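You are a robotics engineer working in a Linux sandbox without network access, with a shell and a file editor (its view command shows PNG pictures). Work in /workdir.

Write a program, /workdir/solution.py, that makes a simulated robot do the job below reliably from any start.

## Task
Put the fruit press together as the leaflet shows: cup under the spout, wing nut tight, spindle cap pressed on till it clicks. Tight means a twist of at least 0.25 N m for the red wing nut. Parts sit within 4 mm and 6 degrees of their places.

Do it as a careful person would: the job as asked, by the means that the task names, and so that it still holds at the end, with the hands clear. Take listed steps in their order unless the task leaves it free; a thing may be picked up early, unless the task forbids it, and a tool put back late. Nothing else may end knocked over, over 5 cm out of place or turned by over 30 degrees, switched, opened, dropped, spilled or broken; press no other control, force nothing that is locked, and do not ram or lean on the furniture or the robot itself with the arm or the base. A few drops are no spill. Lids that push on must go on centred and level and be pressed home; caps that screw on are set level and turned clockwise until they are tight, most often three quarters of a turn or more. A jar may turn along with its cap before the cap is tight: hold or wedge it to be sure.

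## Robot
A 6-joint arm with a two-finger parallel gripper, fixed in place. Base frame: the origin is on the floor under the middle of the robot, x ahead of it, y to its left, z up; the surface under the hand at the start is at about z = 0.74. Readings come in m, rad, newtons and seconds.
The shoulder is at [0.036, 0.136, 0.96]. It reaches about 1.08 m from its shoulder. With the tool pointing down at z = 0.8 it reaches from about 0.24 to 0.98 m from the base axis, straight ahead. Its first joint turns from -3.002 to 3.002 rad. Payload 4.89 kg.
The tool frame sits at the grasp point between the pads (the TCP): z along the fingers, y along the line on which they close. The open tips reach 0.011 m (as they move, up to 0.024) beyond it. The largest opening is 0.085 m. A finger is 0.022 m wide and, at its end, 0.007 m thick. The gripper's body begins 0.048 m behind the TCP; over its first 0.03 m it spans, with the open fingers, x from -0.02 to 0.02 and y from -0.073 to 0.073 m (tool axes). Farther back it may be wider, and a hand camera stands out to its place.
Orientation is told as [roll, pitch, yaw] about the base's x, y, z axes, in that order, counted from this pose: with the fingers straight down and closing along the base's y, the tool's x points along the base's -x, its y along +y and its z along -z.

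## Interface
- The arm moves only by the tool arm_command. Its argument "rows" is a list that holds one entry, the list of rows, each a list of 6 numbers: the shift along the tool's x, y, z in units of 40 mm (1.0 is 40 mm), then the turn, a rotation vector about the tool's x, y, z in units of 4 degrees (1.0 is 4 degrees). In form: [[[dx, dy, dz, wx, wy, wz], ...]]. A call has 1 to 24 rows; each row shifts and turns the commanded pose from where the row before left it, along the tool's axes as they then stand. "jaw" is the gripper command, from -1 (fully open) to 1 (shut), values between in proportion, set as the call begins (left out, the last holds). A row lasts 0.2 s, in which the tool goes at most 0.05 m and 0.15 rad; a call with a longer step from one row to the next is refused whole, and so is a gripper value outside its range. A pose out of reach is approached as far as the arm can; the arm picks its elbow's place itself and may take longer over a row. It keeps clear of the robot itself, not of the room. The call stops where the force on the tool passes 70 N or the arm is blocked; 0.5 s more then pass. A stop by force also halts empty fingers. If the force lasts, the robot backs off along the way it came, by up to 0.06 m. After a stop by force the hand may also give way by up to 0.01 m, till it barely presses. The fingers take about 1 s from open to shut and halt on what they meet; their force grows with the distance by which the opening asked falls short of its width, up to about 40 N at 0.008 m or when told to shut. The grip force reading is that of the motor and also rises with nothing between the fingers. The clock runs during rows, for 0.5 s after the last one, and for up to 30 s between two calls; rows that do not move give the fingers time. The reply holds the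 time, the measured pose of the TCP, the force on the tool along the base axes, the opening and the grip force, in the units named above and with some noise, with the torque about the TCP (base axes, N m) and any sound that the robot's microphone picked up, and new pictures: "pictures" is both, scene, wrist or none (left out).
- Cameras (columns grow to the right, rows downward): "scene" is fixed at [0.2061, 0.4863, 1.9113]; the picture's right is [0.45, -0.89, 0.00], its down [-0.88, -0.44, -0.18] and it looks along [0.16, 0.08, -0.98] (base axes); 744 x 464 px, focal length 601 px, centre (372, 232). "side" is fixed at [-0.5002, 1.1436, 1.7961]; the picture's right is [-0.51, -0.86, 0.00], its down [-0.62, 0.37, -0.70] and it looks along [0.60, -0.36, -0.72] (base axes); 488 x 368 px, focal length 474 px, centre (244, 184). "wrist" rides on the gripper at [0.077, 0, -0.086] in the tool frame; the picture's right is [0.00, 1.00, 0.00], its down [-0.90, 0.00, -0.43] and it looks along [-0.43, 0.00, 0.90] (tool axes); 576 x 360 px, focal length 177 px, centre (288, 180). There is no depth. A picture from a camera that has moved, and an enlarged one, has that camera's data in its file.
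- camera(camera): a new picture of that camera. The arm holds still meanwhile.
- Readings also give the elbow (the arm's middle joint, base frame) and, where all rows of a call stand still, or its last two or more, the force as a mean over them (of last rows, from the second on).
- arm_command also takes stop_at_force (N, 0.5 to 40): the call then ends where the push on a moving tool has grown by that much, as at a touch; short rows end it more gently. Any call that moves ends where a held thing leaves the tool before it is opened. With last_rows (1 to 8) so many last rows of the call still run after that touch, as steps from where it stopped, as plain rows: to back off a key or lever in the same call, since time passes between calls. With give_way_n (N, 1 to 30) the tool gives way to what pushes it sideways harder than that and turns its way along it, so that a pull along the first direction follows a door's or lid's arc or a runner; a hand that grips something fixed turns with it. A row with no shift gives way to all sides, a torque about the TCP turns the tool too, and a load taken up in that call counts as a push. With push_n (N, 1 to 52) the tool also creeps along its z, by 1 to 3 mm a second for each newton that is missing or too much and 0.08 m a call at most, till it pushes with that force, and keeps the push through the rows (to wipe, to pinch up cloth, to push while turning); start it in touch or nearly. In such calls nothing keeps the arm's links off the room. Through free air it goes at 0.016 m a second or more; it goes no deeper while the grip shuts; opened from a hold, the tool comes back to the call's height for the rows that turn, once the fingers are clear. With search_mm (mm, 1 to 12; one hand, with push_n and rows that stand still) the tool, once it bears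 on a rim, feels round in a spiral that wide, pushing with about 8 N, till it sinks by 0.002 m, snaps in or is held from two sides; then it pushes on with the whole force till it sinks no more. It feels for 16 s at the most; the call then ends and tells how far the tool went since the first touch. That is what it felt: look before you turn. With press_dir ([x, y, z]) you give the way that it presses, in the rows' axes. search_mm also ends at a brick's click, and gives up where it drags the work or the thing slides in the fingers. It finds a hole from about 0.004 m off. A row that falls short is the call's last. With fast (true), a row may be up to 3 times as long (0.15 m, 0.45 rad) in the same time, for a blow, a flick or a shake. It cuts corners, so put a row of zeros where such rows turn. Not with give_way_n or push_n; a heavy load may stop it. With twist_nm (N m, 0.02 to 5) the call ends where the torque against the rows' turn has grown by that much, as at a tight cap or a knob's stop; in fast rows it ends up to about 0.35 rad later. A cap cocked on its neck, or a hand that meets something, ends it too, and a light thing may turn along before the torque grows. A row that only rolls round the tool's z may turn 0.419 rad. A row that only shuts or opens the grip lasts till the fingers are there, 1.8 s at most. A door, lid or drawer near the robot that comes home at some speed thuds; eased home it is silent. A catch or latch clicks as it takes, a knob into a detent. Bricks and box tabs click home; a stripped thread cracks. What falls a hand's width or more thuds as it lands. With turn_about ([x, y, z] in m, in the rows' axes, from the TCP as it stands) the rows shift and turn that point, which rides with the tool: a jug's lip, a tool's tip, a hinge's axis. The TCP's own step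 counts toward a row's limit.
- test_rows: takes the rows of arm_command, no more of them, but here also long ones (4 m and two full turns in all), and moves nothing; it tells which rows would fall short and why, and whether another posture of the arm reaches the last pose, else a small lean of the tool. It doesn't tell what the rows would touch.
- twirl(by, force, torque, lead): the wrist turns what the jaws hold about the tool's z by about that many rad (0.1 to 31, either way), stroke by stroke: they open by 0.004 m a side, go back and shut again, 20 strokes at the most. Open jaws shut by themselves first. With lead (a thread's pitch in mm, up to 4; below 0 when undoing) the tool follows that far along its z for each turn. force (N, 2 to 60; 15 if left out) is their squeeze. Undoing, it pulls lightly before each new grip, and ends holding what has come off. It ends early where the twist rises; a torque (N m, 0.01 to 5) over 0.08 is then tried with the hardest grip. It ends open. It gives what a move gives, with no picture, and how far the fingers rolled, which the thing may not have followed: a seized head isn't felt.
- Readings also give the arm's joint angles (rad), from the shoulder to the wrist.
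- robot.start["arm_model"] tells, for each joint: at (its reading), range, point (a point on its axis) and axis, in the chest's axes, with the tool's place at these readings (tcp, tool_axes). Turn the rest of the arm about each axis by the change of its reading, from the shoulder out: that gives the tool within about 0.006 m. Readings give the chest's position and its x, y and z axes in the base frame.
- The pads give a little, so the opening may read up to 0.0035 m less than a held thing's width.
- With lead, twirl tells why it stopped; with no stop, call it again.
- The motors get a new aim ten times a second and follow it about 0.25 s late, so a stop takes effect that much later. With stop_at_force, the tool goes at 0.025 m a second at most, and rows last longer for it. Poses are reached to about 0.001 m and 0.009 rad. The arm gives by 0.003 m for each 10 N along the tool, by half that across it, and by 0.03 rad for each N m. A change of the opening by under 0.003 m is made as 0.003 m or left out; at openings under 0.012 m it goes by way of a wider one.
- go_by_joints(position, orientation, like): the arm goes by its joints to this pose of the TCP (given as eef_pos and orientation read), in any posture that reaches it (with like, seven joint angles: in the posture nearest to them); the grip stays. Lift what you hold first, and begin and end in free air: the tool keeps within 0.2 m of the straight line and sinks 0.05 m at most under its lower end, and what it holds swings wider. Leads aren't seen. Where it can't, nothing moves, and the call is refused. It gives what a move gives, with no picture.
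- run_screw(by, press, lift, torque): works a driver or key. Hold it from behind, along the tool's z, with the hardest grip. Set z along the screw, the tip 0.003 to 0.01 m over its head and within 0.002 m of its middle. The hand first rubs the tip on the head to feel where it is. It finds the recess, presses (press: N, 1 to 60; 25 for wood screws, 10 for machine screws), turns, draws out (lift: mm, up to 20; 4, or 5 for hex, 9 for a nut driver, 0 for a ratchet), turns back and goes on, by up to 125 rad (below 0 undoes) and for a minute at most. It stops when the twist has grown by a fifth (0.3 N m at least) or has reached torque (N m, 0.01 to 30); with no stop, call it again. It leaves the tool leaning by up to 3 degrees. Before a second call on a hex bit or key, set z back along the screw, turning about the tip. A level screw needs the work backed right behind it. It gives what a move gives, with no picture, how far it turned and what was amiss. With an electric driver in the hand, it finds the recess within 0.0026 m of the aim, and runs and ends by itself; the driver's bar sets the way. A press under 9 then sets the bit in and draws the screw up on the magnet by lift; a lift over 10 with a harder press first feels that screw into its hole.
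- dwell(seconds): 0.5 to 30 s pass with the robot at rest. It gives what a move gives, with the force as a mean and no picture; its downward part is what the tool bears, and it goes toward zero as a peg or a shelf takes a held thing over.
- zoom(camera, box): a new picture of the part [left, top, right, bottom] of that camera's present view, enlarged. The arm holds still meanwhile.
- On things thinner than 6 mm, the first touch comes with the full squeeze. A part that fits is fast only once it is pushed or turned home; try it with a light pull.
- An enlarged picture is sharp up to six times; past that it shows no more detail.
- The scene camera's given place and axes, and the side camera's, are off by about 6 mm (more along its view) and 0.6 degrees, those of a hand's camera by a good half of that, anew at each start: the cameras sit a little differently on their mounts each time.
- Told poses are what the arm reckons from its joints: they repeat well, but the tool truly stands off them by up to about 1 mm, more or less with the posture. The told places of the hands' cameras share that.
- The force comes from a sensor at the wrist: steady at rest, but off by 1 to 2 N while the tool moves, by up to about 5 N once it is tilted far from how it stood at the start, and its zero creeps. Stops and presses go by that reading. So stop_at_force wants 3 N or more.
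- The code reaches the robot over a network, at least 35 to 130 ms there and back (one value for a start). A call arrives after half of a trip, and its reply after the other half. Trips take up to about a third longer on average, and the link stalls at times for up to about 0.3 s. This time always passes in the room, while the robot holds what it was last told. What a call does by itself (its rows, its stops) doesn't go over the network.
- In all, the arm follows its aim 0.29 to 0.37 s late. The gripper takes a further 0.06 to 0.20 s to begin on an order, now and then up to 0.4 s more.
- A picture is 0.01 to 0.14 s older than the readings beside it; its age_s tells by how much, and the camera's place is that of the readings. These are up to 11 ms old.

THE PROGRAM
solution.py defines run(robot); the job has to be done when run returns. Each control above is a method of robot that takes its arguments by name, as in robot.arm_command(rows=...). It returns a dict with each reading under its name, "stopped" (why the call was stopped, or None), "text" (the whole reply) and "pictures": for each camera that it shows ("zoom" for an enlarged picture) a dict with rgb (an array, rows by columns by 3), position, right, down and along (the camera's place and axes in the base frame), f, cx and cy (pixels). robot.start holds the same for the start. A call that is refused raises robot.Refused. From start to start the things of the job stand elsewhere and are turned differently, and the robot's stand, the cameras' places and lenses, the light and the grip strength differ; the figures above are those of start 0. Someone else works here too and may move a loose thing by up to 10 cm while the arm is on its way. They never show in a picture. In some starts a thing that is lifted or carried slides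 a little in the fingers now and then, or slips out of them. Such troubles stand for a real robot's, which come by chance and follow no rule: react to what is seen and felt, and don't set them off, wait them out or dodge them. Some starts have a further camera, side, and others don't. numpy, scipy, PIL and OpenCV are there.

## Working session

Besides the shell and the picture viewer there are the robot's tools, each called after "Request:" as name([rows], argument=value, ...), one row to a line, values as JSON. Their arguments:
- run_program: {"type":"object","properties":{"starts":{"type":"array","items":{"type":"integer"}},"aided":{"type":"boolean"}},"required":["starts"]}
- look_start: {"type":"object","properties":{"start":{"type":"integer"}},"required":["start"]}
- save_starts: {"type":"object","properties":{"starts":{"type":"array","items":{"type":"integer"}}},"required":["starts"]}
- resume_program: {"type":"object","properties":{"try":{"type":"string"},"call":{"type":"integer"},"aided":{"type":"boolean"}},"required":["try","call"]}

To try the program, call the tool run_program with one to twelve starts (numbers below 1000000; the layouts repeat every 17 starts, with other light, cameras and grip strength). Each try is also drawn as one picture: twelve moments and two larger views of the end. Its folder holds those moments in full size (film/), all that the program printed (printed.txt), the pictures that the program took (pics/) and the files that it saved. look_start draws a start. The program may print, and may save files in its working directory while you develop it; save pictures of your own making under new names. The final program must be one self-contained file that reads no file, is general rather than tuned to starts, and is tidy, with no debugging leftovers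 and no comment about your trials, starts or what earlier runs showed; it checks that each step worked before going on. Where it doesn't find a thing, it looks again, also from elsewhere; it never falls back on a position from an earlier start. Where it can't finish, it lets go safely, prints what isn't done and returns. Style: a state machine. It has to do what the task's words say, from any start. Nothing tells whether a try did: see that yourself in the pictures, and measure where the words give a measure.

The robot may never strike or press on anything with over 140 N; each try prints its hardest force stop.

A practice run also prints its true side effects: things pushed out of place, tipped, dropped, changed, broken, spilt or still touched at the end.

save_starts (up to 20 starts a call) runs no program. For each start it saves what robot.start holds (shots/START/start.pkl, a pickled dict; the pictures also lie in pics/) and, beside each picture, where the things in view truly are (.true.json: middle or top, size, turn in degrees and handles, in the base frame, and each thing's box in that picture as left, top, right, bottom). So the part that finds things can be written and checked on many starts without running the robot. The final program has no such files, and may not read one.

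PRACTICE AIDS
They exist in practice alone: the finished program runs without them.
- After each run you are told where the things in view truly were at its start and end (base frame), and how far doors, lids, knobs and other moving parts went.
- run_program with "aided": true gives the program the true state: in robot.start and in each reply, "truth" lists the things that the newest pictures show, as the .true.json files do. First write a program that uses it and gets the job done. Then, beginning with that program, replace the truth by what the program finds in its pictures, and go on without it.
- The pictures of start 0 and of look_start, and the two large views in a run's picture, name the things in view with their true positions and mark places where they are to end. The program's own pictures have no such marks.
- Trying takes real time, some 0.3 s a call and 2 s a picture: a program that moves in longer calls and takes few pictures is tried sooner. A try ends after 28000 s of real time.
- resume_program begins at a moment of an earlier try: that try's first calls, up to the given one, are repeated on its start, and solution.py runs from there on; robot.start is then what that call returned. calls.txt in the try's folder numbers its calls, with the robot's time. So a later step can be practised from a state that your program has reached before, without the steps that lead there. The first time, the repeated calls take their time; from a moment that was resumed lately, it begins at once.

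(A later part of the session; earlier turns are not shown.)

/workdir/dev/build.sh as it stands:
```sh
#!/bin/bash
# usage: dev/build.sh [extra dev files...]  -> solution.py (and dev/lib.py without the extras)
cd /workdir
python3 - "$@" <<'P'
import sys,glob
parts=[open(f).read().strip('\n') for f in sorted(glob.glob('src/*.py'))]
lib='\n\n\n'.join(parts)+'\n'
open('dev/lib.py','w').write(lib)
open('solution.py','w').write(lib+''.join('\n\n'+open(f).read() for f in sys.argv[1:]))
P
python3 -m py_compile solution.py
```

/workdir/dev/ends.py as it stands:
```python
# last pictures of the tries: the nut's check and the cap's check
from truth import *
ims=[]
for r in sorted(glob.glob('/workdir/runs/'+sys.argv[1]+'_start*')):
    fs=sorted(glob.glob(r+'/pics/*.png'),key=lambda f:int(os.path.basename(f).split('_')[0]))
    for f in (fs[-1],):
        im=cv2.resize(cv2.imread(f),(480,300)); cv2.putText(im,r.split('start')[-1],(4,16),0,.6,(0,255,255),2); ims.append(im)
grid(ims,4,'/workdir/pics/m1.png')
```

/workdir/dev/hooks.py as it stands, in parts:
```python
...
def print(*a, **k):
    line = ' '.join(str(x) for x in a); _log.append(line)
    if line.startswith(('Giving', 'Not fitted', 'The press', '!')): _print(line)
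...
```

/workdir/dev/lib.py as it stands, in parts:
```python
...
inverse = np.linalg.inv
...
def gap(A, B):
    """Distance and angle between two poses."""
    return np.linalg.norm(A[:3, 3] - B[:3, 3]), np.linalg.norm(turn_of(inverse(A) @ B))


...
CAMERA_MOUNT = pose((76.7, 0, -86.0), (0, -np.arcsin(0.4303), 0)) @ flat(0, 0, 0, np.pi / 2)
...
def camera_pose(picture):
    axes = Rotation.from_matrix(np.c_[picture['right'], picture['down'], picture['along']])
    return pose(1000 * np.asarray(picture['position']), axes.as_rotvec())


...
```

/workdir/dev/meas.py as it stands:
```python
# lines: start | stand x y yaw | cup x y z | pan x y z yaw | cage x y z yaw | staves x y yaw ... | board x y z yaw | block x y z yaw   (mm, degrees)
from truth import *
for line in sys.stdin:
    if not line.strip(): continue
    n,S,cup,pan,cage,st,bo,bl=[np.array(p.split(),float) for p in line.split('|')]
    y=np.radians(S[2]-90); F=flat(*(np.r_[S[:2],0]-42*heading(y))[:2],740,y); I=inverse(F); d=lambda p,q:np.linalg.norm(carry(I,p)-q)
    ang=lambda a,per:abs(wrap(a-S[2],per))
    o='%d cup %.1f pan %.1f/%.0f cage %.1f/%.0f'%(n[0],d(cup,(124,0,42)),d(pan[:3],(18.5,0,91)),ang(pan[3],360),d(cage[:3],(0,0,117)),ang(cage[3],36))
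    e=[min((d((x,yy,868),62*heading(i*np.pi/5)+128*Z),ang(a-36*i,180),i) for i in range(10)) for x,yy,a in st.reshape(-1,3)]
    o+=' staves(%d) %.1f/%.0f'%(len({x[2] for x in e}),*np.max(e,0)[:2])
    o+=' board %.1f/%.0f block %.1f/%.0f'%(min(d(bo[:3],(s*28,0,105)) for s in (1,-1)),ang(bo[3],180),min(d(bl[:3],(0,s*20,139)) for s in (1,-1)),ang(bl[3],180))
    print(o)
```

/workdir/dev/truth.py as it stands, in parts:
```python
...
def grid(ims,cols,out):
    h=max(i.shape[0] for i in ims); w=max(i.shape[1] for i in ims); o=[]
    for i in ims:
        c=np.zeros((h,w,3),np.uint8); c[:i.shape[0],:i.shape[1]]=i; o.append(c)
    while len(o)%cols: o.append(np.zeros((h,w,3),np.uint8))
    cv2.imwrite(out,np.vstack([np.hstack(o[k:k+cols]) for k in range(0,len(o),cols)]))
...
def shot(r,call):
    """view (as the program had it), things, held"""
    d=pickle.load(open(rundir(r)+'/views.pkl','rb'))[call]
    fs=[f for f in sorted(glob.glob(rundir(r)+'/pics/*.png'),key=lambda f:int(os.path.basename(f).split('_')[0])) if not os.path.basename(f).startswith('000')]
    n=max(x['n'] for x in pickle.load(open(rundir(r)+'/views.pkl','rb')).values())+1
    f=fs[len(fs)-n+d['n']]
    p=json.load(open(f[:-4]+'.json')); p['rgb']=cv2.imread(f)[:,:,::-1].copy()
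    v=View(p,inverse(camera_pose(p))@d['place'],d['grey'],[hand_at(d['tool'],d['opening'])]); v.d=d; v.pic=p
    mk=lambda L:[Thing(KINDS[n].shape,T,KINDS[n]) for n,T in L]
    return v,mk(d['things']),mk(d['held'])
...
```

Request:
run_program(starts=[167,168,169,170,171,172,173,174])

```text
start 167: the program ran to its end; ended at 1501 s after 724 calls; force stops 0; side effects: none; picture: runs/052_start167/film.png
truly, at the start (base frame, m): press stand middle [0.549, 0.648, 0.845], turned -44.0 degrees; blue juice cup middle [0.539, 0.448, 0.766], turned 43.0 degrees; white juice pan middle [0.158, 0.907, 0.751], turned -29.0 degrees; hoop cage middle [0.416, 0.857, 0.773], turned -106.0 degrees; stave middle [0.644, 0.559, 0.792], turned -45.0 degrees; stave middle [0.676, 0.528, 0.792], turned -45.0 degrees; stave middle [0.708, 0.496, 0.792], turned -45.0 degrees; stave middle [0.74, 0.464, 0.792], turned -45.0 degrees; stave middle [0.771, 0.432, 0.792], turned -45.0 degrees; stave middle [0.678, 0.593, 0.792], turned -45.0 degrees; stave middle [0.71, 0.561, 0.792], turned -45.0 degrees; stave middle [0.742, 0.53, 0.792], turned -45.0 degrees; stave middle [0.774, 0.498, 0.792], turned -45.0 degrees; stave middle [0.805, 0.466, 0.792], turned -45.0 degrees; half-round pressing board middle [0.609, 0.497, 0.761], turned -40.0 degrees; pressing block middle [0.95, 0.495, 0.759], turned 41.0 degrees
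truly, at the end (base frame, m): press stand middle [0.519, 0.61, 0.845], turned -44.0 degrees; blue juice cup middle [0.463, 0.549, 0.782], turned -73.0 degrees; white juice pan middle [0.535, 0.626, 0.831], turned -44.0 degrees; hoop cage middle [0.547, 0.64, 0.857], turned -80.0 degrees; stave middle [0.589, 0.684, 0.868], turned -44.0 degrees; stave middle [0.555, 0.701, 0.868], turned -7.0 degrees; stave middle [0.608, 0.651, 0.868], turned 100.0 degrees; stave middle [0.517, 0.694, 0.868], turned 28.0 degrees; stave middle [0.602, 0.612, 0.868], turned 64.0 degrees; stave middle [0.491, 0.666, 0.868], turned 64.0 degrees; stave middle [0.576, 0.585, 0.868], turned 28.0 degrees; stave middle [0.486, 0.629, 0.868], turned 100.0 degrees; stave middle [0.538, 0.578, 0.868], turned -8.0 degrees; stave middle [0.503, 0.595, 0.868], turned -43.0 degrees; half-round pressing board middle [0.527, 0.618, 0.845], turned 136.0 degrees; pressing block middle [0.562, 0.626, 0.879], turned -43.0 degrees
The press is put together.

start 168: the program ran to its end; ended at 1245 s after 613 calls; force stops 0; side effects: none; picture: runs/052_start168/film.png
truly, at the start (base frame, m): press stand middle [0.403, 0.682, 0.845], turned -73.0 degrees; blue juice cup middle [0.333, 0.478, 0.766], turned 22.0 degrees; white juice pan middle [0.173, 0.984, 0.751], turned -133.0 degrees; hoop cage middle [0.057, 0.819, 0.773], turned -97.0 degrees; stave middle [0.591, 0.608, 0.792], turned -46.0 degrees; stave middle [0.622, 0.576, 0.792], turned -46.0 degrees; stave middle [0.653, 0.543, 0.792], turned -46.0 degrees; stave middle [0.684, 0.511, 0.792], turned -46.0 degrees; stave middle [0.715, 0.478, 0.792], turned -46.0 degrees; stave middle [0.625, 0.641, 0.792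], turned -46.0 degrees; stave middle [0.656, 0.609, 0.792], turned -46.0 degrees; stave middle [0.688, 0.577, 0.792], turned -46.0 degrees; stave middle [0.719, 0.544, 0.792], turned -46.0 degrees; stave middle [0.75, 0.512, 0.792], turned -46.0 degrees; half-round pressing board middle [0.516, 0.5, 0.761], turned -53.0 degrees; pressing block middle [0.427, 0.416, 0.759], turned -74.0 degrees
truly, at the end (base frame, m): press stand middle [0.403, 0.682, 0.845], turned -73.0 degrees; blue juice cup middle [0.324, 0.658, 0.782], turned -20.0 degrees; white juice pan middle [0.427, 0.689, 0.831], turned -73.0 degrees; hoop cage middle [0.444, 0.694, 0.857], turned -144.0 degrees; stave middle [0.503, 0.713, 0.868], turned 108.0 degrees; stave middle [0.444, 0.756, 0.868], turned 0.0 degrees; stave middle [0.481, 0.744, 0.868], turned -36.0 degrees; stave middle [0.408, 0.745, 0.868], turned 36.0 degrees; stave middle [0.503, 0.675, 0.868], turned 72.0 degrees; stave middle [0.385, 0.675, 0.868], turned 108.0 degrees; stave middle [0.385, 0.714, 0.868], turned 72.0 degrees; stave middle [0.48, 0.644, 0.868], turned 36.0 degrees; stave middle [0.444, 0.632, 0.868], turned 0.0 degrees; stave middle [0.408, 0.644, 0.868], turned -36.0 degrees; half-round pressing board middle [0.416, 0.686, 0.845], turned 108.0 degrees; pressing block middle [0.436, 0.713, 0.879], turned -72.0 degrees
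The press is put together.

start 169: the program ran to its end; ended at 1363 s after 646 calls; force stops 0; side effects: none; picture: runs/052_start169/film.png
truly, at the start (base frame, m): press stand middle [0.494, 0.693, 0.845], turned 118.0 degrees; blue juice cup middle [0.491, 0.426, 0.766], turned 68.0 degrees; white juice pan middle [0.284, 0.941, 0.751], turned 33.0 degrees; hoop cage middle [0.114, 0.809, 0.773], turned -112.0 degrees; stave middle [0.643, 0.567, 0.792], turned -30.0 degrees; stave middle [0.682, 0.544, 0.792], turned -30.0 degrees; stave middle [0.721, 0.522, 0.792], turned -30.0 degrees; stave middle [0.76, 0.499, 0.792], turned -30.0 degrees; stave middle [0.799, 0.477, 0.792], turned -30.0 degrees; stave middle [0.667, 0.608, 0.792], turned -30.0 degrees; stave middle [0.706, 0.586, 0.792], turned -30.0 degrees; stave middle [0.745, 0.563, 0.792], turned -30.0 degrees; stave middle [0.784, 0.541, 0.792], turned -30.0 degrees; stave middle [0.823, 0.518, 0.792], turned -30.0 degrees; half-round pressing board middle [0.578, 0.529, 0.761], turned -44.0 degrees; pressing block middle [0.646, 0.276, 0.759], turned 3.0 degrees
truly, at the end (base frame, m): press stand middle [0.494, 0.693, 0.845], turned 118.0 degrees; blue juice cup middle [0.567, 0.732, 0.782], turned 65.0 degrees; white juice pan middle [0.472, 0.683, 0.831], turned 118.0 degrees; hoop cage middle [0.457, 0.674, 0.857], turned -133.0 degrees; stave middle [0.484, 0.73, 0.868], turned -26.0 degrees; stave middle [0.511, 0.704, 0.868], turned 118.0 degrees; stave middle [0.446, 0.735, 0.868], turned 10.0 degrees; stave middle [0.518, 0.666, 0.868], turned 82.0 degrees; stave middle [0.395, 0.683, 0.868], turned 82.0 degrees; stave middle [0.412, 0.717, 0.868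], turned 47.0 degrees; stave middle [0.502, 0.632, 0.868], turned 46.0 degrees; stave middle [0.468, 0.613, 0.868], turned 11.0 degrees; stave middle [0.402, 0.645, 0.868], turned 118.0 degrees; stave middle [0.43, 0.619, 0.868], turned -25.0 degrees; half-round pressing board middle [0.483, 0.689, 0.845], turned -62.0 degrees; pressing block middle [0.448, 0.693, 0.879], turned -62.0 degrees
The press is put together.

start 170: the program ran to its end; ended at 1203 s after 602 calls; force stops 0; side effects: none; picture: runs/052_start170/film.png
truly, at the start (base frame, m): press stand middle [0.318, 0.685, 0.845], turned 45.0 degrees; blue juice cup middle [0.327, 0.474, 0.766], turned -43.0 degrees; white juice pan middle [0.189, 0.947, 0.751], turned -48.0 degrees; hoop cage middle [0.019, 0.813, 0.773], turned 111.0 degrees; stave middle [0.574, 0.613, 0.792], turned -65.0 degrees; stave middle [0.593, 0.572, 0.792], turned -65.0 degrees; stave middle [0.612, 0.532, 0.792], turned -65.0 degrees; stave middle [0.631, 0.491, 0.792], turned -65.0 degrees; stave middle [0.65, 0.45, 0.792], turned -65.0 degrees; stave middle [0.617, 0.634, 0.792], turned -65.0 degrees; stave middle [0.636, 0.593, 0.792], turned -65.0 degrees; stave middle [0.655, 0.552, 0.792], turned -65.0 degrees; stave middle [0.674, 0.511, 0.792], turned -65.0 degrees; stave middle [0.693, 0.471, 0.792], turned -65.0 degrees; half-round pressing board middle [0.423, 0.458, 0.761], turned 40.0 degrees; pressing block middle [0.676, 0.231, 0.759], turned 55.0 degrees
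truly, at the end (base frame, m): press stand middle [0.318, 0.685, 0.845], turned 45.0 degrees; blue juice cup middle [0.375, 0.627, 0.782], turned 31.0 degrees; white juice pan middle [0.301, 0.701, 0.831], turned 45.0 degrees; hoop cage middle [0.287, 0.715, 0.857], turned 117.0 degrees; stave middle [0.331, 0.67, 0.868], turned -135.0 degrees; stave middle [0.244, 0.759, 0.868], turned -135.0 degrees; stave middle [0.343, 0.742, 0.868], turned -63.0 degrees; stave middle [0.278, 0.776, 0.868], turned -171.0 degrees; stave middle [0.316, 0.77, 0.868], turned 152.0 degrees; stave middle [0.259, 0.66, 0.868], turned 152.0 degrees; stave middle [0.297, 0.653, 0.868], turned -171.0 degrees; stave middle [0.232, 0.687, 0.868], turned -63.0 degrees; stave middle [0.226, 0.725, 0.868], turned -99.0 degrees; stave middle [0.349, 0.704, 0.868], turned -99.0 degrees; half-round pressing board middle [0.307, 0.694, 0.845], turned -135.0 degrees; pressing block middle [0.302, 0.728, 0.879], turned -136.0 degrees
The press is put together.

start 171: the program ran to its end; ended at 1314 s after 623 calls; force stops 0; side effects: none; picture: runs/052_start171/film.png
truly, at the start (base frame, m): press stand middle [0.364, 0.713, 0.845], turned 142.0 degrees; blue juice cup middle [0.391, 0.452, 0.766], turned -176.0 degrees; white juice pan middle [0.181, 0.972, 0.751], turned -166.0 degrees; hoop cage middle [-0.041, 0.833, 0.773], turned 71.0 degrees; stave middle [0.547, 0.634, 0.792], turned -55.0 degrees; stave middle [0.573, 0.597, 0.792], turned -55.0 degrees; stave middle [0.599, 0.56, 0.792], turned -55.0 degrees; stave middle [0.625, 0.524, 0.792], turned -55.0 degrees; stave middle [0.651, 0.487, 0.792], turned -55.0 degrees; stave middle [0.586,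 0.662, 0.792], turned -55.0 degrees; stave middle [0.612, 0.625, 0.792], turned -55.0 degrees; stave middle [0.638, 0.588, 0.792], turned -55.0 degrees; stave middle [0.664, 0.552, 0.792], turned -55.0 degrees; stave middle [0.69, 0.515, 0.792], turned -55.0 degrees; half-round pressing board middle [0.486, 0.499, 0.761], turned -40.0 degrees; pressing block middle [0.477, 0.318, 0.759], turned -127.0 degrees
truly, at the end (base frame, m): press stand middle [0.364, 0.713, 0.845], turned 142.0 degrees; blue juice cup middle [0.415, 0.777, 0.782], turned -156.0 degrees; white juice pan middle [0.351, 0.694, 0.831], turned 142.0 degrees; hoop cage middle [0.34, 0.68, 0.857], turned 35.0 degrees; stave middle [0.399, 0.659, 0.868], turned -109.0 degrees; stave middle [0.305, 0.731, 0.868], turned -145.0 degrees; stave middle [0.399, 0.698, 0.868], turned -73.0 degrees; stave middle [0.341, 0.742, 0.868], turned -1.0 degrees; stave middle [0.378, 0.729, 0.868], turned 143.0 degrees; stave middle [0.302, 0.631, 0.868], turned -37.0 degrees; stave middle [0.339, 0.618, 0.868], turned 179.0 degrees; stave middle [0.281, 0.662, 0.868], turned -73.0 degrees; stave middle [0.375, 0.629, 0.868], turned 35.0 degrees; stave middle [0.282, 0.7, 0.868], turned 71.0 degrees; half-round pressing board middle [0.322, 0.657, 0.845], turned 143.0 degrees; pressing block middle [0.323, 0.692, 0.879], turned -37.0 degrees
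The press is put together.

start 172: the program ran to its end; ended at 1318 s after 641 calls; force stops 0; side effects: none; picture: runs/052_start172/film.png
truly, at the start (base frame, m): press stand middle [0.422, 0.617, 0.845], turned 45.0 degrees; blue juice cup middle [0.344, 0.511, 0.766], turned 158.0 degrees; white juice pan middle [0.332, 0.842, 0.751], turned 140.0 degrees; hoop cage middle [0.046, 0.807, 0.773], turned -77.0 degrees; stave middle [0.619, 0.531, 0.792], turned -51.0 degrees; stave middle [0.648, 0.496, 0.792], turned -51.0 degrees; stave middle [0.676, 0.462, 0.792], turned -51.0 degrees; stave middle [0.705, 0.427, 0.792], turned -51.0 degrees; stave middle [0.733, 0.392, 0.792], turned -51.0 degrees; stave middle [0.657, 0.562, 0.792], turned -51.0 degrees; stave middle [0.685, 0.527, 0.792], turned -51.0 degrees; stave middle [0.714, 0.492, 0.792], turned -51.0 degrees; stave middle [0.742, 0.457, 0.792], turned -51.0 degrees; stave middle [0.77, 0.422, 0.792], turned -51.0 degrees; half-round pressing board middle [0.602, 0.41, 0.761], turned -49.0 degrees; pressing block middle [0.582, 0.277, 0.759], turned 37.0 degrees
truly, at the end (base frame, m): press stand middle [0.422, 0.617, 0.845], turned 45.0 degrees; blue juice cup middle [0.479, 0.559, 0.782], turned 52.0 degrees; white juice pan middle [0.406, 0.633, 0.831], turned 45.0 degrees; hoop cage middle [0.392, 0.647, 0.857], turned -62.0 degrees; stave middle [0.382, 0.708, 0.868], turned 10.0 degrees; stave middle [0.42, 0.703, 0.868], turned -26.0 degrees; stave middle [0.447, 0.676, 0.868], turned 118.0 degrees; stave middle [0.454, 0.638, 0.868], turned 82.0 degrees; stave middle [0.348, 0.69, 0.868], turned 46.0 degrees; stave middle [0.403, 0.586, 0.868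], turned 10.0 degrees; stave middle [0.437, 0.604, 0.868], turned 46.0 degrees; stave middle [0.331, 0.655, 0.868], turned 82.0 degrees; stave middle [0.338, 0.618, 0.868], turned 118.0 degrees; stave middle [0.365, 0.591, 0.868], turned -26.0 degrees; half-round pressing board middle [0.414, 0.626, 0.845], turned -135.0 degrees; pressing block middle [0.406, 0.662, 0.879], turned -134.0 degrees
The press is put together.

start 173: the program ran to its end; ended at 1615 s after 730 calls; force stops 0; side effects: none; picture: runs/052_start173/film.png
truly, at the start (base frame, m): press stand middle [0.502, 0.671, 0.845], turned -86.0 degrees; blue juice cup middle [0.464, 0.444, 0.766], turned -51.0 degrees; white juice pan middle [0.29, 0.938, 0.751], turned -40.0 degrees; hoop cage middle [0.222, 0.714, 0.773], turned 138.0 degrees; stave middle [0.679, 0.58, 0.792], turned -47.0 degrees; stave middle [0.709, 0.547, 0.792], turned -47.0 degrees; stave middle [0.74, 0.514, 0.792], turned -47.0 degrees; stave middle [0.77, 0.481, 0.792], turned -47.0 degrees; stave middle [0.801, 0.448, 0.792], turned -47.0 degrees; stave middle [0.714, 0.612, 0.792], turned -47.0 degrees; stave middle [0.745, 0.579, 0.792], turned -47.0 degrees; stave middle [0.775, 0.546, 0.792], turned -47.0 degrees; stave middle [0.806, 0.513, 0.792], turned -47.0 degrees; stave middle [0.836, 0.48, 0.792], turned -47.0 degrees; half-round pressing board middle [0.623, 0.481, 0.761], turned -60.0 degrees; pressing block middle [0.671, 0.185, 0.759], turned -117.0 degrees
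truly, at the end (base frame, m): press stand middle [0.482, 0.645, 0.845], turned -97.0 degrees; blue juice cup middle [0.399, 0.653, 0.782], turned -88.0 degrees; white juice pan middle [0.505, 0.642, 0.831], turned -97.0 degrees; hoop cage middle [0.524, 0.64, 0.857], turned 120.0 degrees; stave middle [0.549, 0.696, 0.868], turned -24.0 degrees; stave middle [0.577, 0.67, 0.868], turned 120.0 degrees; stave middle [0.511, 0.7, 0.868], turned 12.0 degrees; stave middle [0.585, 0.633, 0.868], turned 84.0 degrees; stave middle [0.477, 0.681, 0.868], turned 48.0 degrees; stave middle [0.57, 0.598, 0.868], turned 48.0 degrees; stave middle [0.462, 0.646, 0.868], turned 84.0 degrees; stave middle [0.536, 0.579, 0.868], turned 12.0 degrees; stave middle [0.47, 0.609, 0.868], turned 120.0 degrees; stave middle [0.498, 0.583, 0.868], turned -24.0 degrees; half-round pressing board middle [0.494, 0.643, 0.845], turned 84.0 degrees; pressing block middle [0.524, 0.66, 0.879], turned -96.0 degrees
The press is put together.

start 174: the program ran to its end; ended at 1504 s after 702 calls; force stops 0; side effects: none; picture: runs/052_start174/film.png
truly, at the start (base frame, m): press stand middle [0.364, 0.528, 0.845], turned -43.0 degrees; blue juice cup middle [0.489, 0.326, 0.766], turned -140.0 degrees; white juice pan middle [0.257, 0.903, 0.751], turned 133.0 degrees; hoop cage middle [0.196, 0.665, 0.773], turned 26.0 degrees; stave middle [0.673, 0.527, 0.792], turned -51.0 degrees; stave middle [0.701, 0.492, 0.792], turned -51.0 degrees; stave middle [0.73, 0.457, 0.792], turned -51.0 degrees; stave middle [0.758, 0.423, 0.792], turned -51.0 degrees; stave middle [0.787, 0.388, 0.792], turned -51.0 degrees; stave middle [0.71, 0.558, 0.792], turned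 -51.0 degrees; stave middle [0.739, 0.523, 0.792], turned -51.0 degrees; stave middle [0.767, 0.488, 0.792], turned -51.0 degrees; stave middle [0.795, 0.453, 0.792], turned -51.0 degrees; stave middle [0.824, 0.418, 0.792], turned -51.0 degrees; half-round pressing board middle [0.598, 0.397, 0.761], turned -46.0 degrees; pressing block middle [0.692, 0.325, 0.759], turned -10.0 degrees
truly, at the end (base frame, m): press stand middle [0.364, 0.528, 0.845], turned -43.0 degrees; blue juice cup middle [0.307, 0.468, 0.782], turned -124.0 degrees; white juice pan middle [0.38, 0.546, 0.831], turned -43.0 degrees; hoop cage middle [0.394, 0.56, 0.857], turned -7.0 degrees; stave middle [0.401, 0.621, 0.868], turned -7.0 degrees; stave middle [0.435, 0.605, 0.868], turned 137.0 degrees; stave middle [0.454, 0.571, 0.868], turned 101.0 degrees; stave middle [0.363, 0.614, 0.868], turned 29.0 degrees; stave middle [0.449, 0.533, 0.868], turned 65.0 degrees; stave middle [0.423, 0.505, 0.868], turned 29.0 degrees; stave middle [0.337, 0.586, 0.868], turned 65.0 degrees; stave middle [0.332, 0.548, 0.868], turned 101.0 degrees; stave middle [0.385, 0.498, 0.868], turned -7.0 degrees; stave middle [0.351, 0.514, 0.868], turned 137.0 degrees; half-round pressing board middle [0.373, 0.538, 0.845], turned 137.0 degrees; pressing block middle [0.407, 0.546, 0.879], turned -43.0 degrees
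The press is put together.
```

```bash
cd /workdir; md5sum solution.py /tmp/cand_052.py; cd dev; python3 meas.py <<'E'
167|519 610 -44|463 549 782|535 626 831 -44|547 640 857 -80|589 684 -44 555 701 -7 608 651 100 517 694 28 602 612 64 491 666 64 576 585 28 486 629 100 538 578 -8 503 595 -43|527 618 845 136|562 626 879 -43
168|403 682 -73|324 658 782|427 689 831 -73|444 694 857 -144|503 713 108 444 756 0 481 744 -36 408 745 36 503 675 72 385 675 108 385 714 72 480 644 36 444 632 0 408 644 -36|416 686 845 108|436 713 879 -72
169|494 693 118|567 732 782|472 683 831 118|457 674 857 -133|484 730 -26 511 704 118 446 735 10 518 666 82 395 683 82 412 717 47 502 632 46 468 613 11 402 645 118 430 619 -25|483 689 845 -62|448 693 879 -62
170|318 685 45|375 627 782|301 701 831 45|287 715 857 117|331 670 -135 244 759 -135 343 742 -63 278 776 -171 316 770 152 259 660 152 297 653 -171 232 687 -63 226 725 -99 349 704 -99|307 694 845 -135|302 728 879 -136
171|364 713 142|415 777 782|351 694 831 142|340 680 857 35|399 659 -109 305 731 -145 399 698 -73 341 742 -1 378 729 143 302 631 -37 339 618 179 281 662 -73 375 629 35 282 700 71|322 657 845 143|323 692 879 -37
172|422 617 45|479 559 782|406 633 831 45|392 647 857 -62|382 708 10 420 703 -26 447 676 118 454 638 82 348 690 46 403 586 10 437 604 46 331 655 82 338 618 118 365 591 -26|414 626 845 -135|406 662 879 -134
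173|482 645 -97|399 653 782|505 642 831 -97|524 640 857 120|549 696 -24 577 670 120 511 700 12 585 633 84 477 681 48 570 598 48 462 646 84 536 579 12 470 609 120 498 583 -24|494 643 845 84|524 660 879 -96
174|364 528 -43|307 468 782|380 546 831 -43|394 560 857 -7|401 621 -7 435 605 137 454 571 101 363 614 29 449 533 65 423 505 29 337 586 65 332 548 101 385 498 -7 351 514 137|373 538 845 137|407 546 879 -43
E
python3 ends.py 052; ls ../runs/052_start167; head -5 ../runs/052_start167/calls.txt | cut -c1-300; for s in 167 168 169 170 171 172 173 174; do echo == $s; grep -iE 'thud|left the tool|snap|click|crack' ../runs/052_start$s/calls.txt | cut -c1-200; done
```

```text
04d1ab3a84fb575ca217a1393dc857e3  solution.py
04d1ab3a84fb575ca217a1393dc857e3  /tmp/cand_052.py
167 cup 2.2 pan 1.0/0 cage 1.2/0 staves(10) 2.4/1 board 2.7/0 block 0.6/1
168 cup 0.6 pan 1.5/0 cage 0.9/1 staves(10) 2.3/1 board 0.4/1 block 1.4/1
169 cup 0.8 pan 1.6/0 cage 0.7/1 staves(10) 1.9/1 board 2.9/0 block 2.1/0
170 cup 1.0 pan 0.7/0 cage 1.3/0 staves(10) 1.4/1 board 1.4/0 block 1.0/1
171 cup 0.8 pan 1.5/0 cage 1.9/1 staves(10) 3.0/1 board 1.4/1 block 0.7/1
172 cup 1.0 pan 0.9/0 cage 0.4/1 staves(10) 1.4/1 board 2.1/0 block 1.2/1
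173 cup 2.6 pan 0.4/0 cage 0.3/1 staves(10) 1.8/1 board 1.9/1 block 2.1/1
174 cup 1.1 pan 0.8/0 cage 1.9/0 staves(10) 1.2/0 board 0.6/0 block 1.0/0
calls.txt
film
film.png
pics
printed.txt
solution.py
1 1.6 s arm_command
2 1.7 s camera
3 5.2 s zoom
4 5.4 s zoom
5 5.5 s zoom
== 167
== 168
== 169
== 170
== 171
== 172
== 173
== 174
```

View /workdir/pics/m1.png

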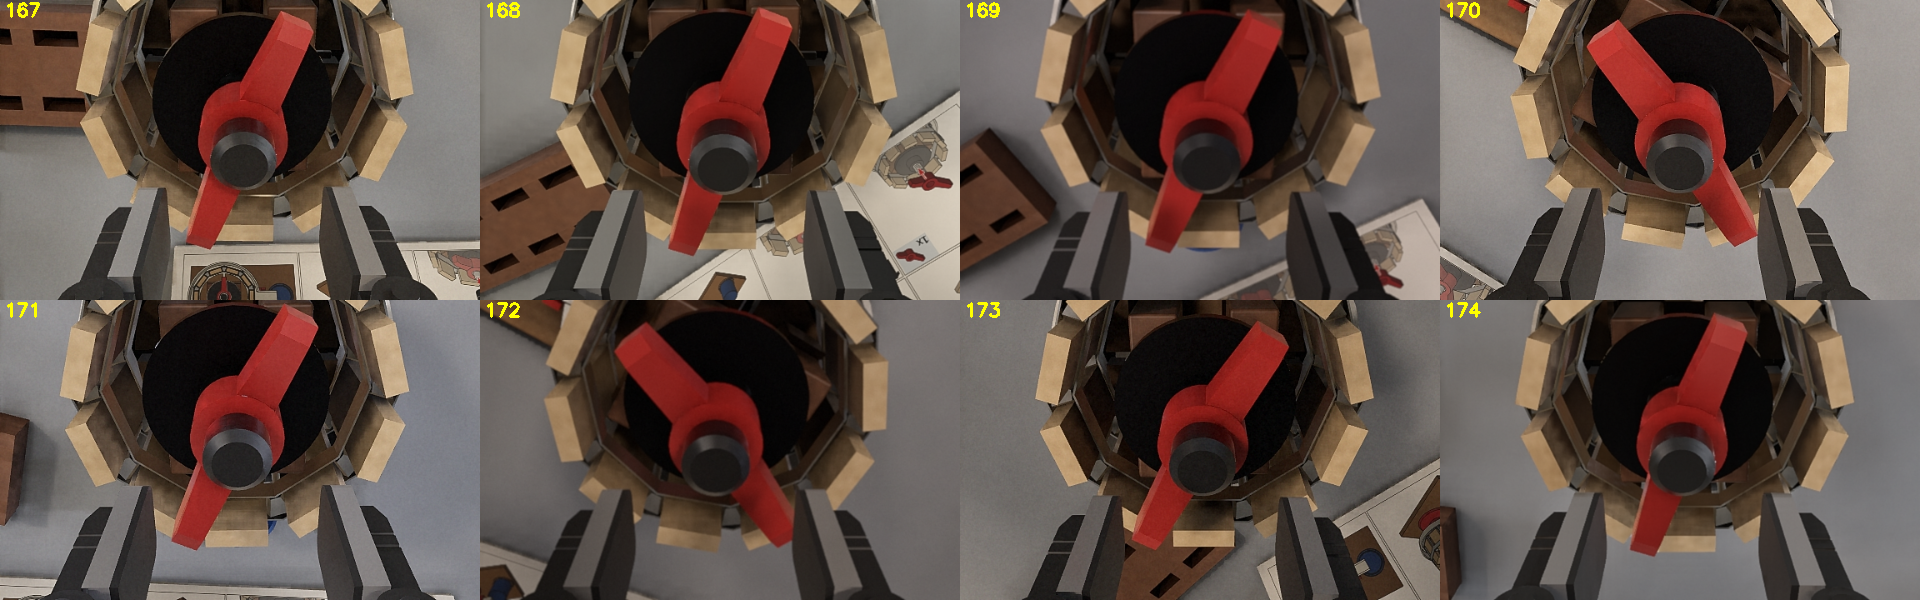

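```bash
cd /workdir; for s in 167 173 174; do echo == $s; awk '{ $1="";$2="";$3=""; print }' runs/052_start$s/calls.txt | sort | uniq -c | sort -rn | head -8 | cut -c1-220; done; ls runs/052_start167/film; ls runs/052_start167/pics | wc -l; cat runs/052_start167/pics/$(ls runs/052_start167/pics | grep json | sed -n 30p)
```

```text
== 167
    533    arm_command
    165    zoom
     26    camera
== 173
    536    arm_command
    169    zoom
     25    camera
== 174
    518    arm_command
    158    zoom
     26    camera
00_0s.png
01_48s.png
02_101s.png
03_166s.png
04_251s.png
05_352s.png
06_547s.png
07_751s.png
08_927s.png
09_1082s.png
10_1335s.png
11_1501s.png
388
{"position": [0.6137, 0.3741, 1.1128], "right": [0.351, 0.9364, -0.0035], "down": [0.7694, -0.2905, -0.5689], "along": [-0.5338, 0.1969, -0.8223], "f": 368.9, "cx": 308.8, "cy": -14.6, "age_s": 0.108}
```

View /workdir/runs/052_start173/film.png

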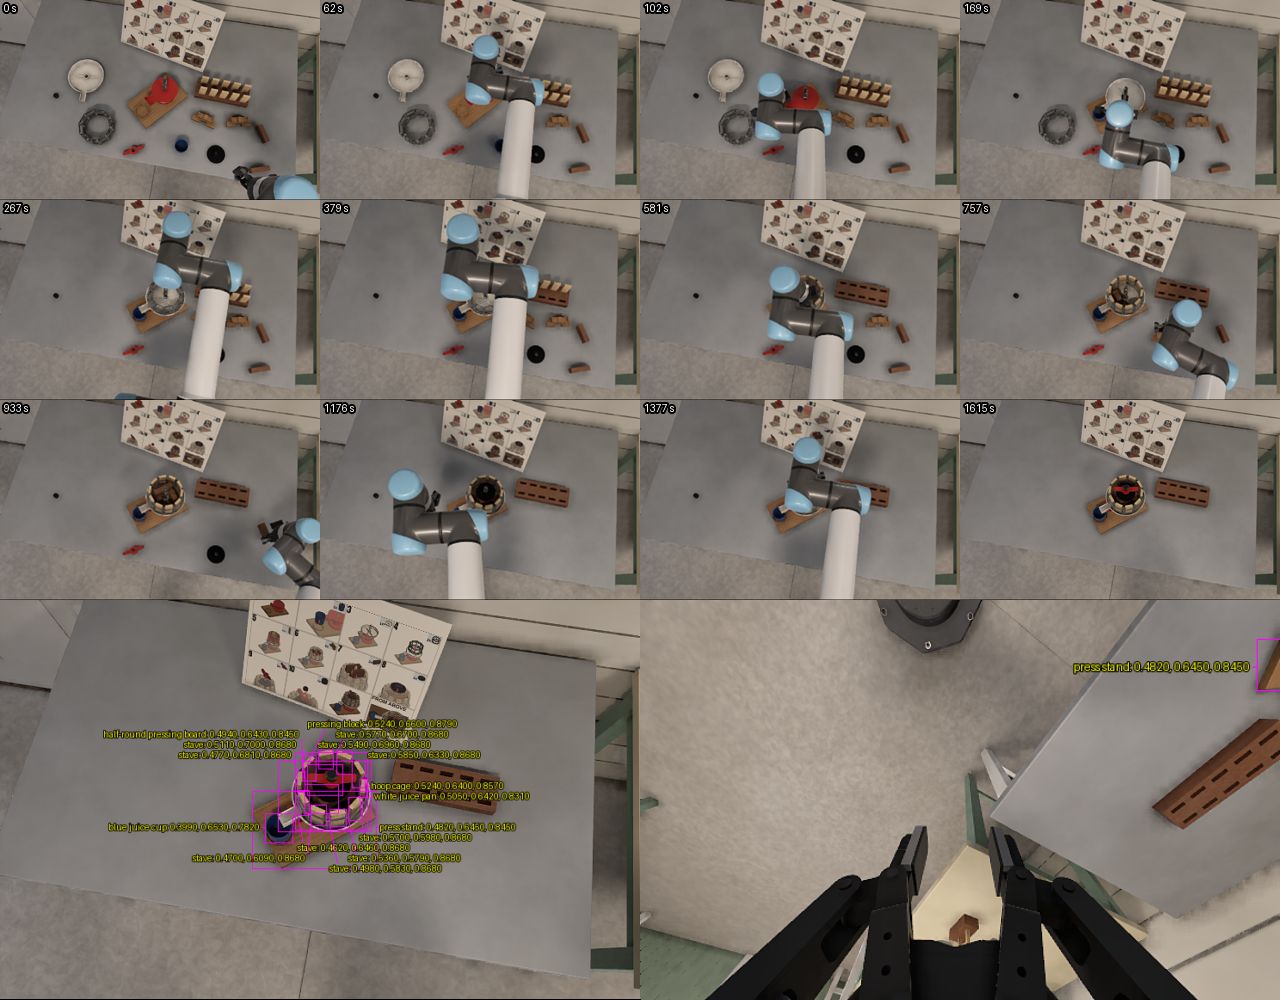

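```bash
cd /workdir/dev; cat > rec.py <<'E'
# finds the recovery searches (three views in a row from the search height) in runs without a log
from truth import *
ims=[]
for r in sorted(glob.glob('/workdir/runs/'+sys.argv[1]+'_start*')):
    fs=[f for f in sorted(glob.glob(r+'/pics/*.png'),key=lambda f:int(os.path.basename(f).split('_')[0])) if not os.path.basename(f).startswith('000')]
    tools=[camera_pose(json.load(open(f[:-4]+'.json')))@inverse(CAMERA_MOUNT) for f in fs]
    hits=[i for i in range(len(fs)-2) if all(tools[i+k][2,3]<1300 and np.linalg.norm((tools[i+k]-tools[i])[:2,3])<25 for k in (1,2)) and gap(tools[i],tools[i+1])[1]>1.2 and gap(tools[i+1],tools[i+2])[1]>1.2 and i>9]
    print(r.split('start')[-1],len(fs),[(os.path.basename(fs[i])[:3],round(tools[i][2,3]-740)) for i in hits])
    last=-9
    for i in hits:
        if i-last>4:
            for k in (-3,-2,-1,0,3):
                im=cv2.resize(cv2.imread(fs[min(i+k,len(fs)-1)]),(384,240)); cv2.putText(im,r.split('start')[-1]+' '+os.path.basename(fs[min(i+k,len(fs)-1)])[:3],(4,16),0,.6,(0,255,255),2); ims.append(im)
        last=i
if ims: grid(ims,5,'/workdir/pics/m2.png')
E
python3 rec.py 052
```

```text
167 191 [('077', 280), ('086', 150)]
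168 159 []
169 167 [('395', 91), ('403', 280), ('411', 151)]
170 156 []
171 161 []
172 164 []
173 194 [('415', 280), ('423', 149), ('426', 150), ('539', 280), ('546', 150), ('548', 150), ('578', 74), ('586', 280), ('594', 150), ('620', 281), ('628', 150)]
174 184 [('517', 280), ('525', 150), ('527', 149), ('542', 281), ('550', 150), ('552', 151), ('568', 281), ('576', 150), ('578', 150)]
```

View /workdir/pics/m2.png

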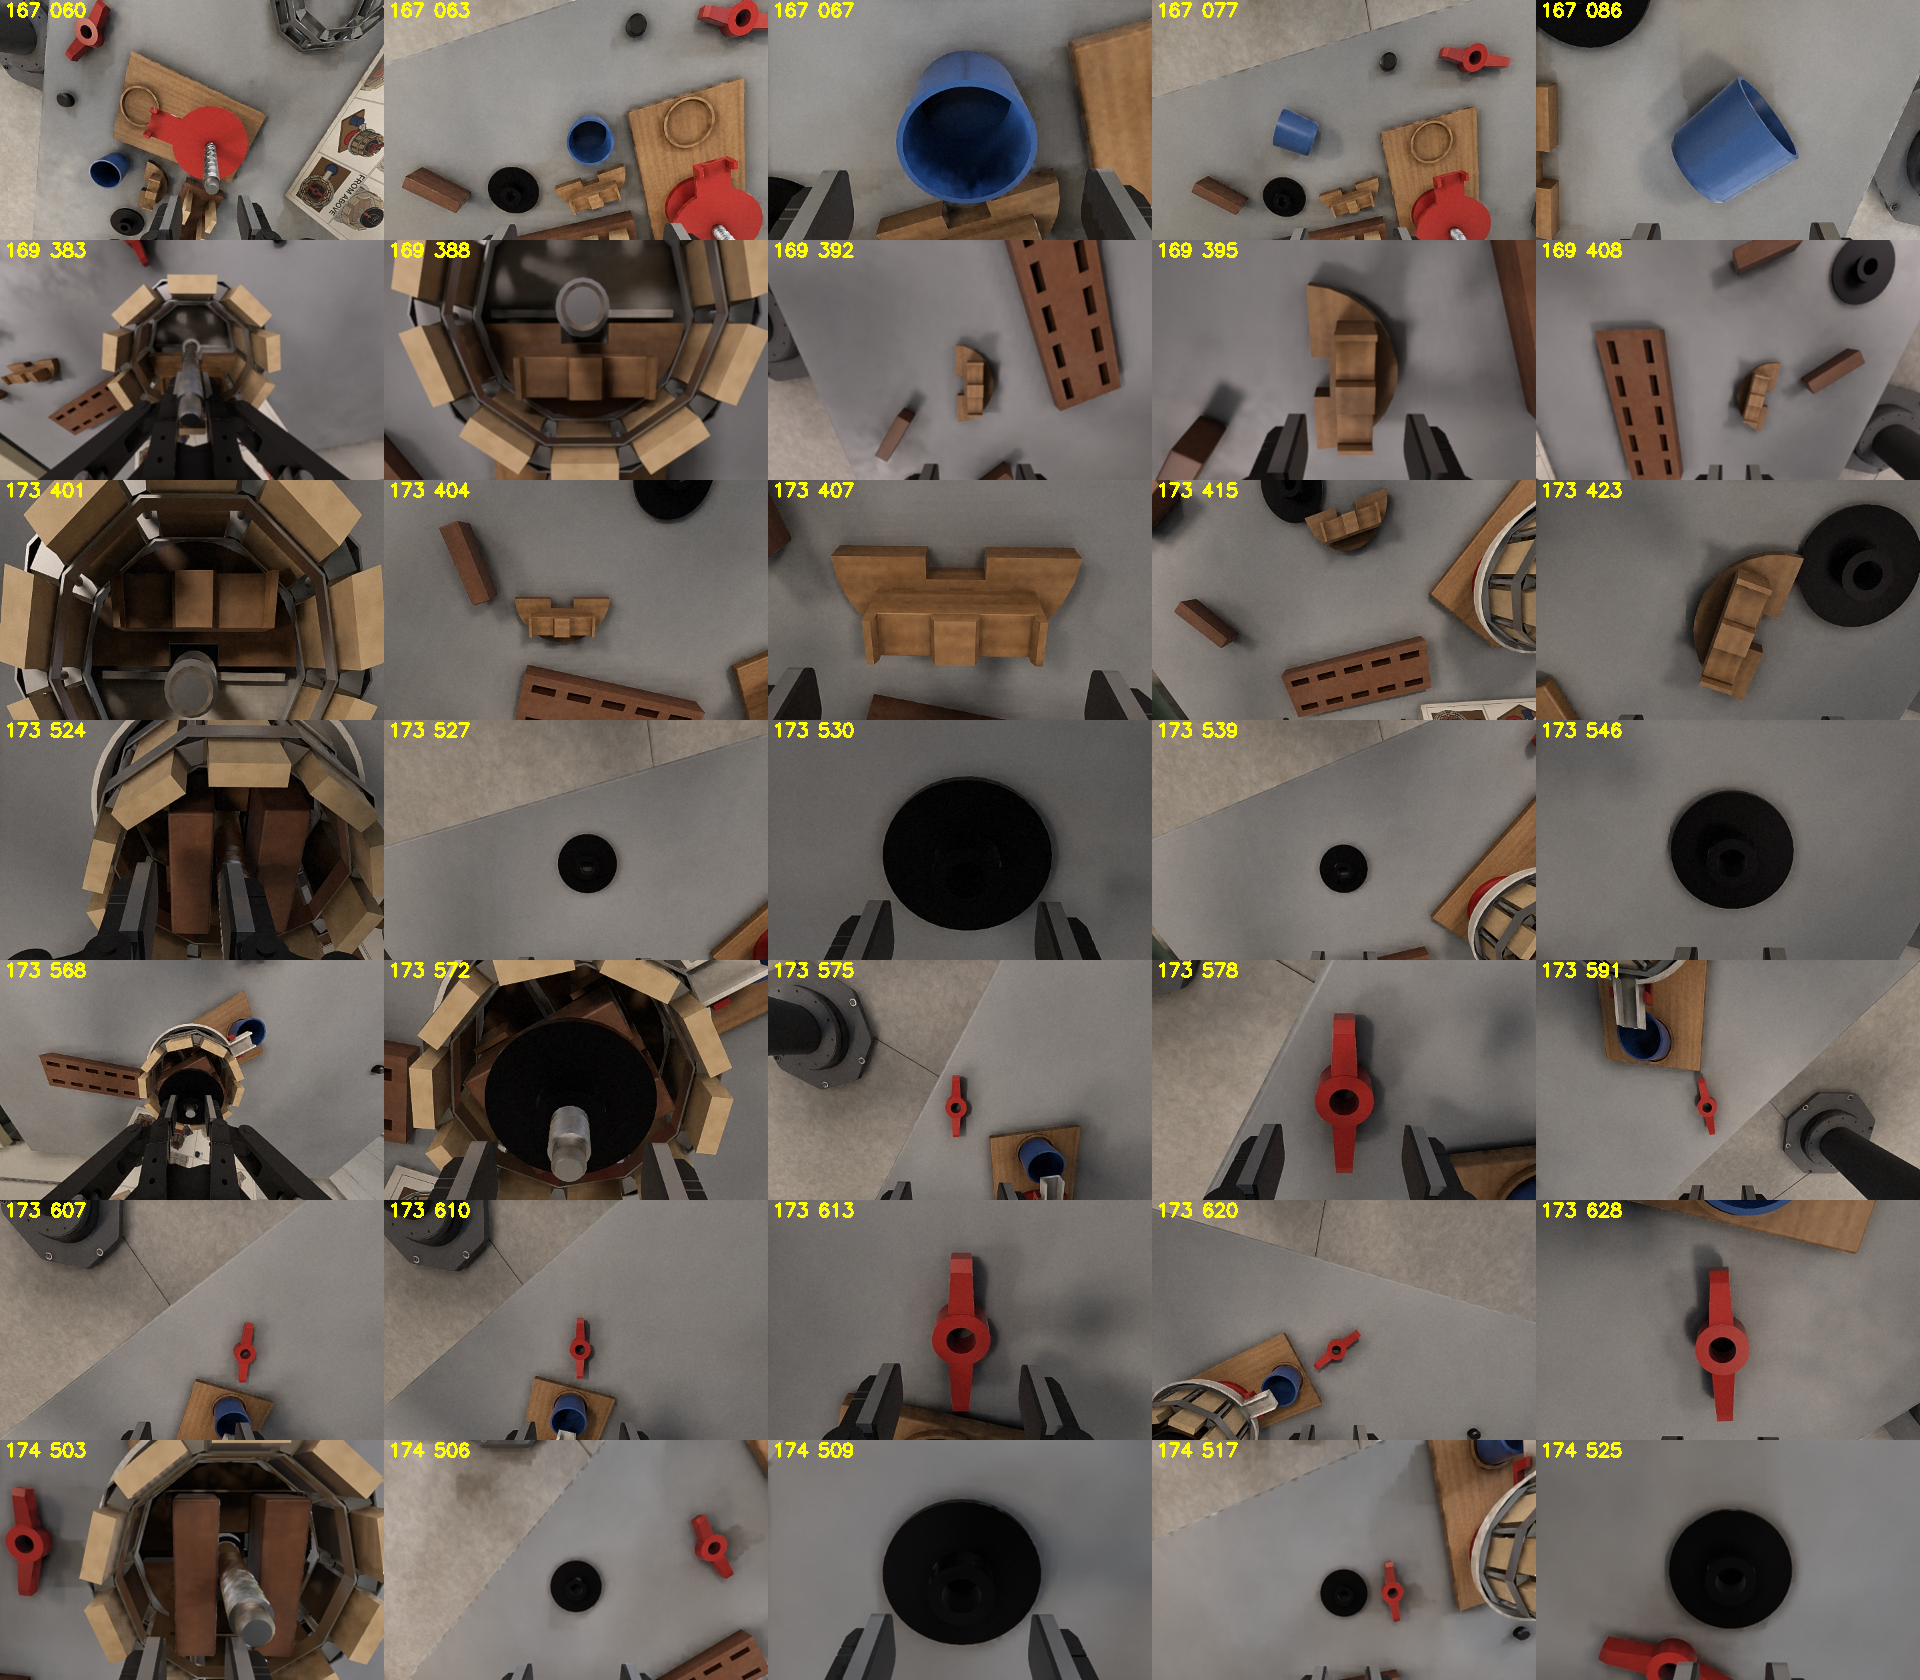

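```bash
cd /workdir; dev/build.sh dev/hooks.py
```

```text
(no output)
```

Request:
run_program(starts=[173,174], aided=true)

```text
start 173: the program ran to its end; ended at 1326 s after 643 calls; force stops 0; side effects: none; picture: runs/053_start173/film.png
truly, at the start (base frame, m): press stand middle [0.502, 0.671, 0.845], turned -86.0 degrees; blue juice cup middle [0.464, 0.444, 0.766], turned -51.0 degrees; white juice pan middle [0.29, 0.938, 0.751], turned -40.0 degrees; hoop cage middle [0.222, 0.714, 0.773], turned 138.0 degrees; stave middle [0.679, 0.58, 0.792], turned -47.0 degrees; stave middle [0.709, 0.547, 0.792], turned -47.0 degrees; stave middle [0.74, 0.514, 0.792], turned -47.0 degrees; stave middle [0.77, 0.481, 0.792], turned -47.0 degrees; stave middle [0.801, 0.448, 0.792], turned -47.0 degrees; stave middle [0.714, 0.612, 0.792], turned -47.0 degrees; stave middle [0.745, 0.579, 0.792], turned -47.0 degrees; stave middle [0.775, 0.546, 0.792], turned -47.0 degrees; stave middle [0.806, 0.513, 0.792], turned -47.0 degrees; stave middle [0.836, 0.48, 0.792], turned -47.0 degrees; half-round pressing board middle [0.623, 0.481, 0.761], turned -60.0 degrees; pressing block middle [0.671, 0.185, 0.759], turned -117.0 degrees
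truly, at the end (base frame, m): press stand middle [0.48, 0.645, 0.845], turned -96.0 degrees; blue juice cup middle [0.398, 0.653, 0.782], turned -87.0 degrees; white juice pan middle [0.504, 0.641, 0.831], turned -96.0 degrees; hoop cage middle [0.523, 0.639, 0.857], turned 120.0 degrees; stave middle [0.548, 0.696, 0.868], turned -24.0 degrees; stave middle [0.577, 0.67, 0.868], turned 120.0 degrees; stave middle [0.51, 0.7, 0.868], turned 12.0 degrees; stave middle [0.584, 0.632, 0.868], turned 84.0 degrees; stave middle [0.477, 0.681, 0.868], turned 48.0 degrees; stave middle [0.569, 0.598, 0.868], turned 48.0 degrees; stave middle [0.461, 0.646, 0.868], turned 84.0 degrees; stave middle [0.535, 0.578, 0.868], turned 12.0 degrees; stave middle [0.469, 0.609, 0.868], turned 120.0 degrees; stave middle [0.497, 0.583, 0.868], turned -24.0 degrees; half-round pressing board middle [0.494, 0.643, 0.845], turned 84.0 degrees; pressing block middle [0.526, 0.659, 0.879], turned -96.0 degrees
The press is put together.
!cup 0.7/-0/0 pan 1.7/0/0 cage 2.0/-0/0 board 0.5/0/0 block 2.6/0/0 staves(10) 2.2/0/0
fitted 20 rss 355

start 174: the program ran to its end; ended at 1317 s after 617 calls; force stops 0; side effects: none; picture: runs/053_start174/film.png
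truly, at the start (base frame, m): press stand middle [0.364, 0.528, 0.845], turned -43.0 degrees; blue juice cup middle [0.489, 0.326, 0.766], turned -140.0 degrees; white juice pan middle [0.257, 0.903, 0.751], turned 133.0 degrees; hoop cage middle [0.196, 0.665, 0.773], turned 26.0 degrees; stave middle [0.673, 0.527, 0.792], turned -51.0 degrees; stave middle [0.701, 0.492, 0.792], turned -51.0 degrees; stave middle [0.73, 0.457, 0.792], turned -51.0 degrees; stave middle [0.758, 0.423, 0.792], turned -51.0 degrees; stave middle [0.787, 0.388, 0.792], turned -51.0 degrees; stave middle [0.71, 0.558, 0.792], turned -51.0 degrees; stave middle [0.739, 0.523, 0.792], turned -51.0 degrees; stave middle [0.767, 0.488, 0.792], turned -51.0 degrees; stave middle [0.795, 0.453, 0.792], turned -51.0 degrees; stave middle [0.824, 0.418, 0.792], turned -51.0 degrees; half-round pressing board middle [0.598, 0.397, 0.761], turned -46.0 degrees; pressing block middle [0.692, 0.325, 0.759], turned -10.0 degrees
truly, at the end (base frame, m): press stand middle [0.364, 0.528, 0.845], turned -43.0 degrees; blue juice cup middle [0.306, 0.467, 0.782], turned -124.0 degrees; white juice pan middle [0.381, 0.545, 0.831], turned -43.0 degrees; hoop cage middle [0.394, 0.56, 0.857], turned -8.0 degrees; stave middle [0.402, 0.621, 0.868], turned -8.0 degrees; stave middle [0.437, 0.604, 0.868], turned 136.0 degrees; stave middle [0.455, 0.57, 0.868], turned 100.0 degrees; stave middle [0.364, 0.614, 0.868], turned 28.0 degrees; stave middle [0.449, 0.532, 0.868], turned 64.0 degrees; stave middle [0.423, 0.505, 0.868], turned 28.0 degrees; stave middle [0.338, 0.587, 0.868], turned 64.0 degrees; stave middle [0.333, 0.548, 0.868], turned 100.0 degrees; stave middle [0.385, 0.498,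 0.868], turned -8.0 degrees; stave middle [0.35, 0.515, 0.868], turned 136.0 degrees; half-round pressing board middle [0.373, 0.538, 0.845], turned 136.0 degrees; pressing block middle [0.407, 0.545, 0.879], turned -44.0 degrees
The press is put together.
!cup 2.3/0/0 pan 1.0/0/0 cage 1.9/-1/0 board 0.6/-1/0 block 0.3/-1/0 staves(10) 2.6/1/0
fitted 20 rss 354
```

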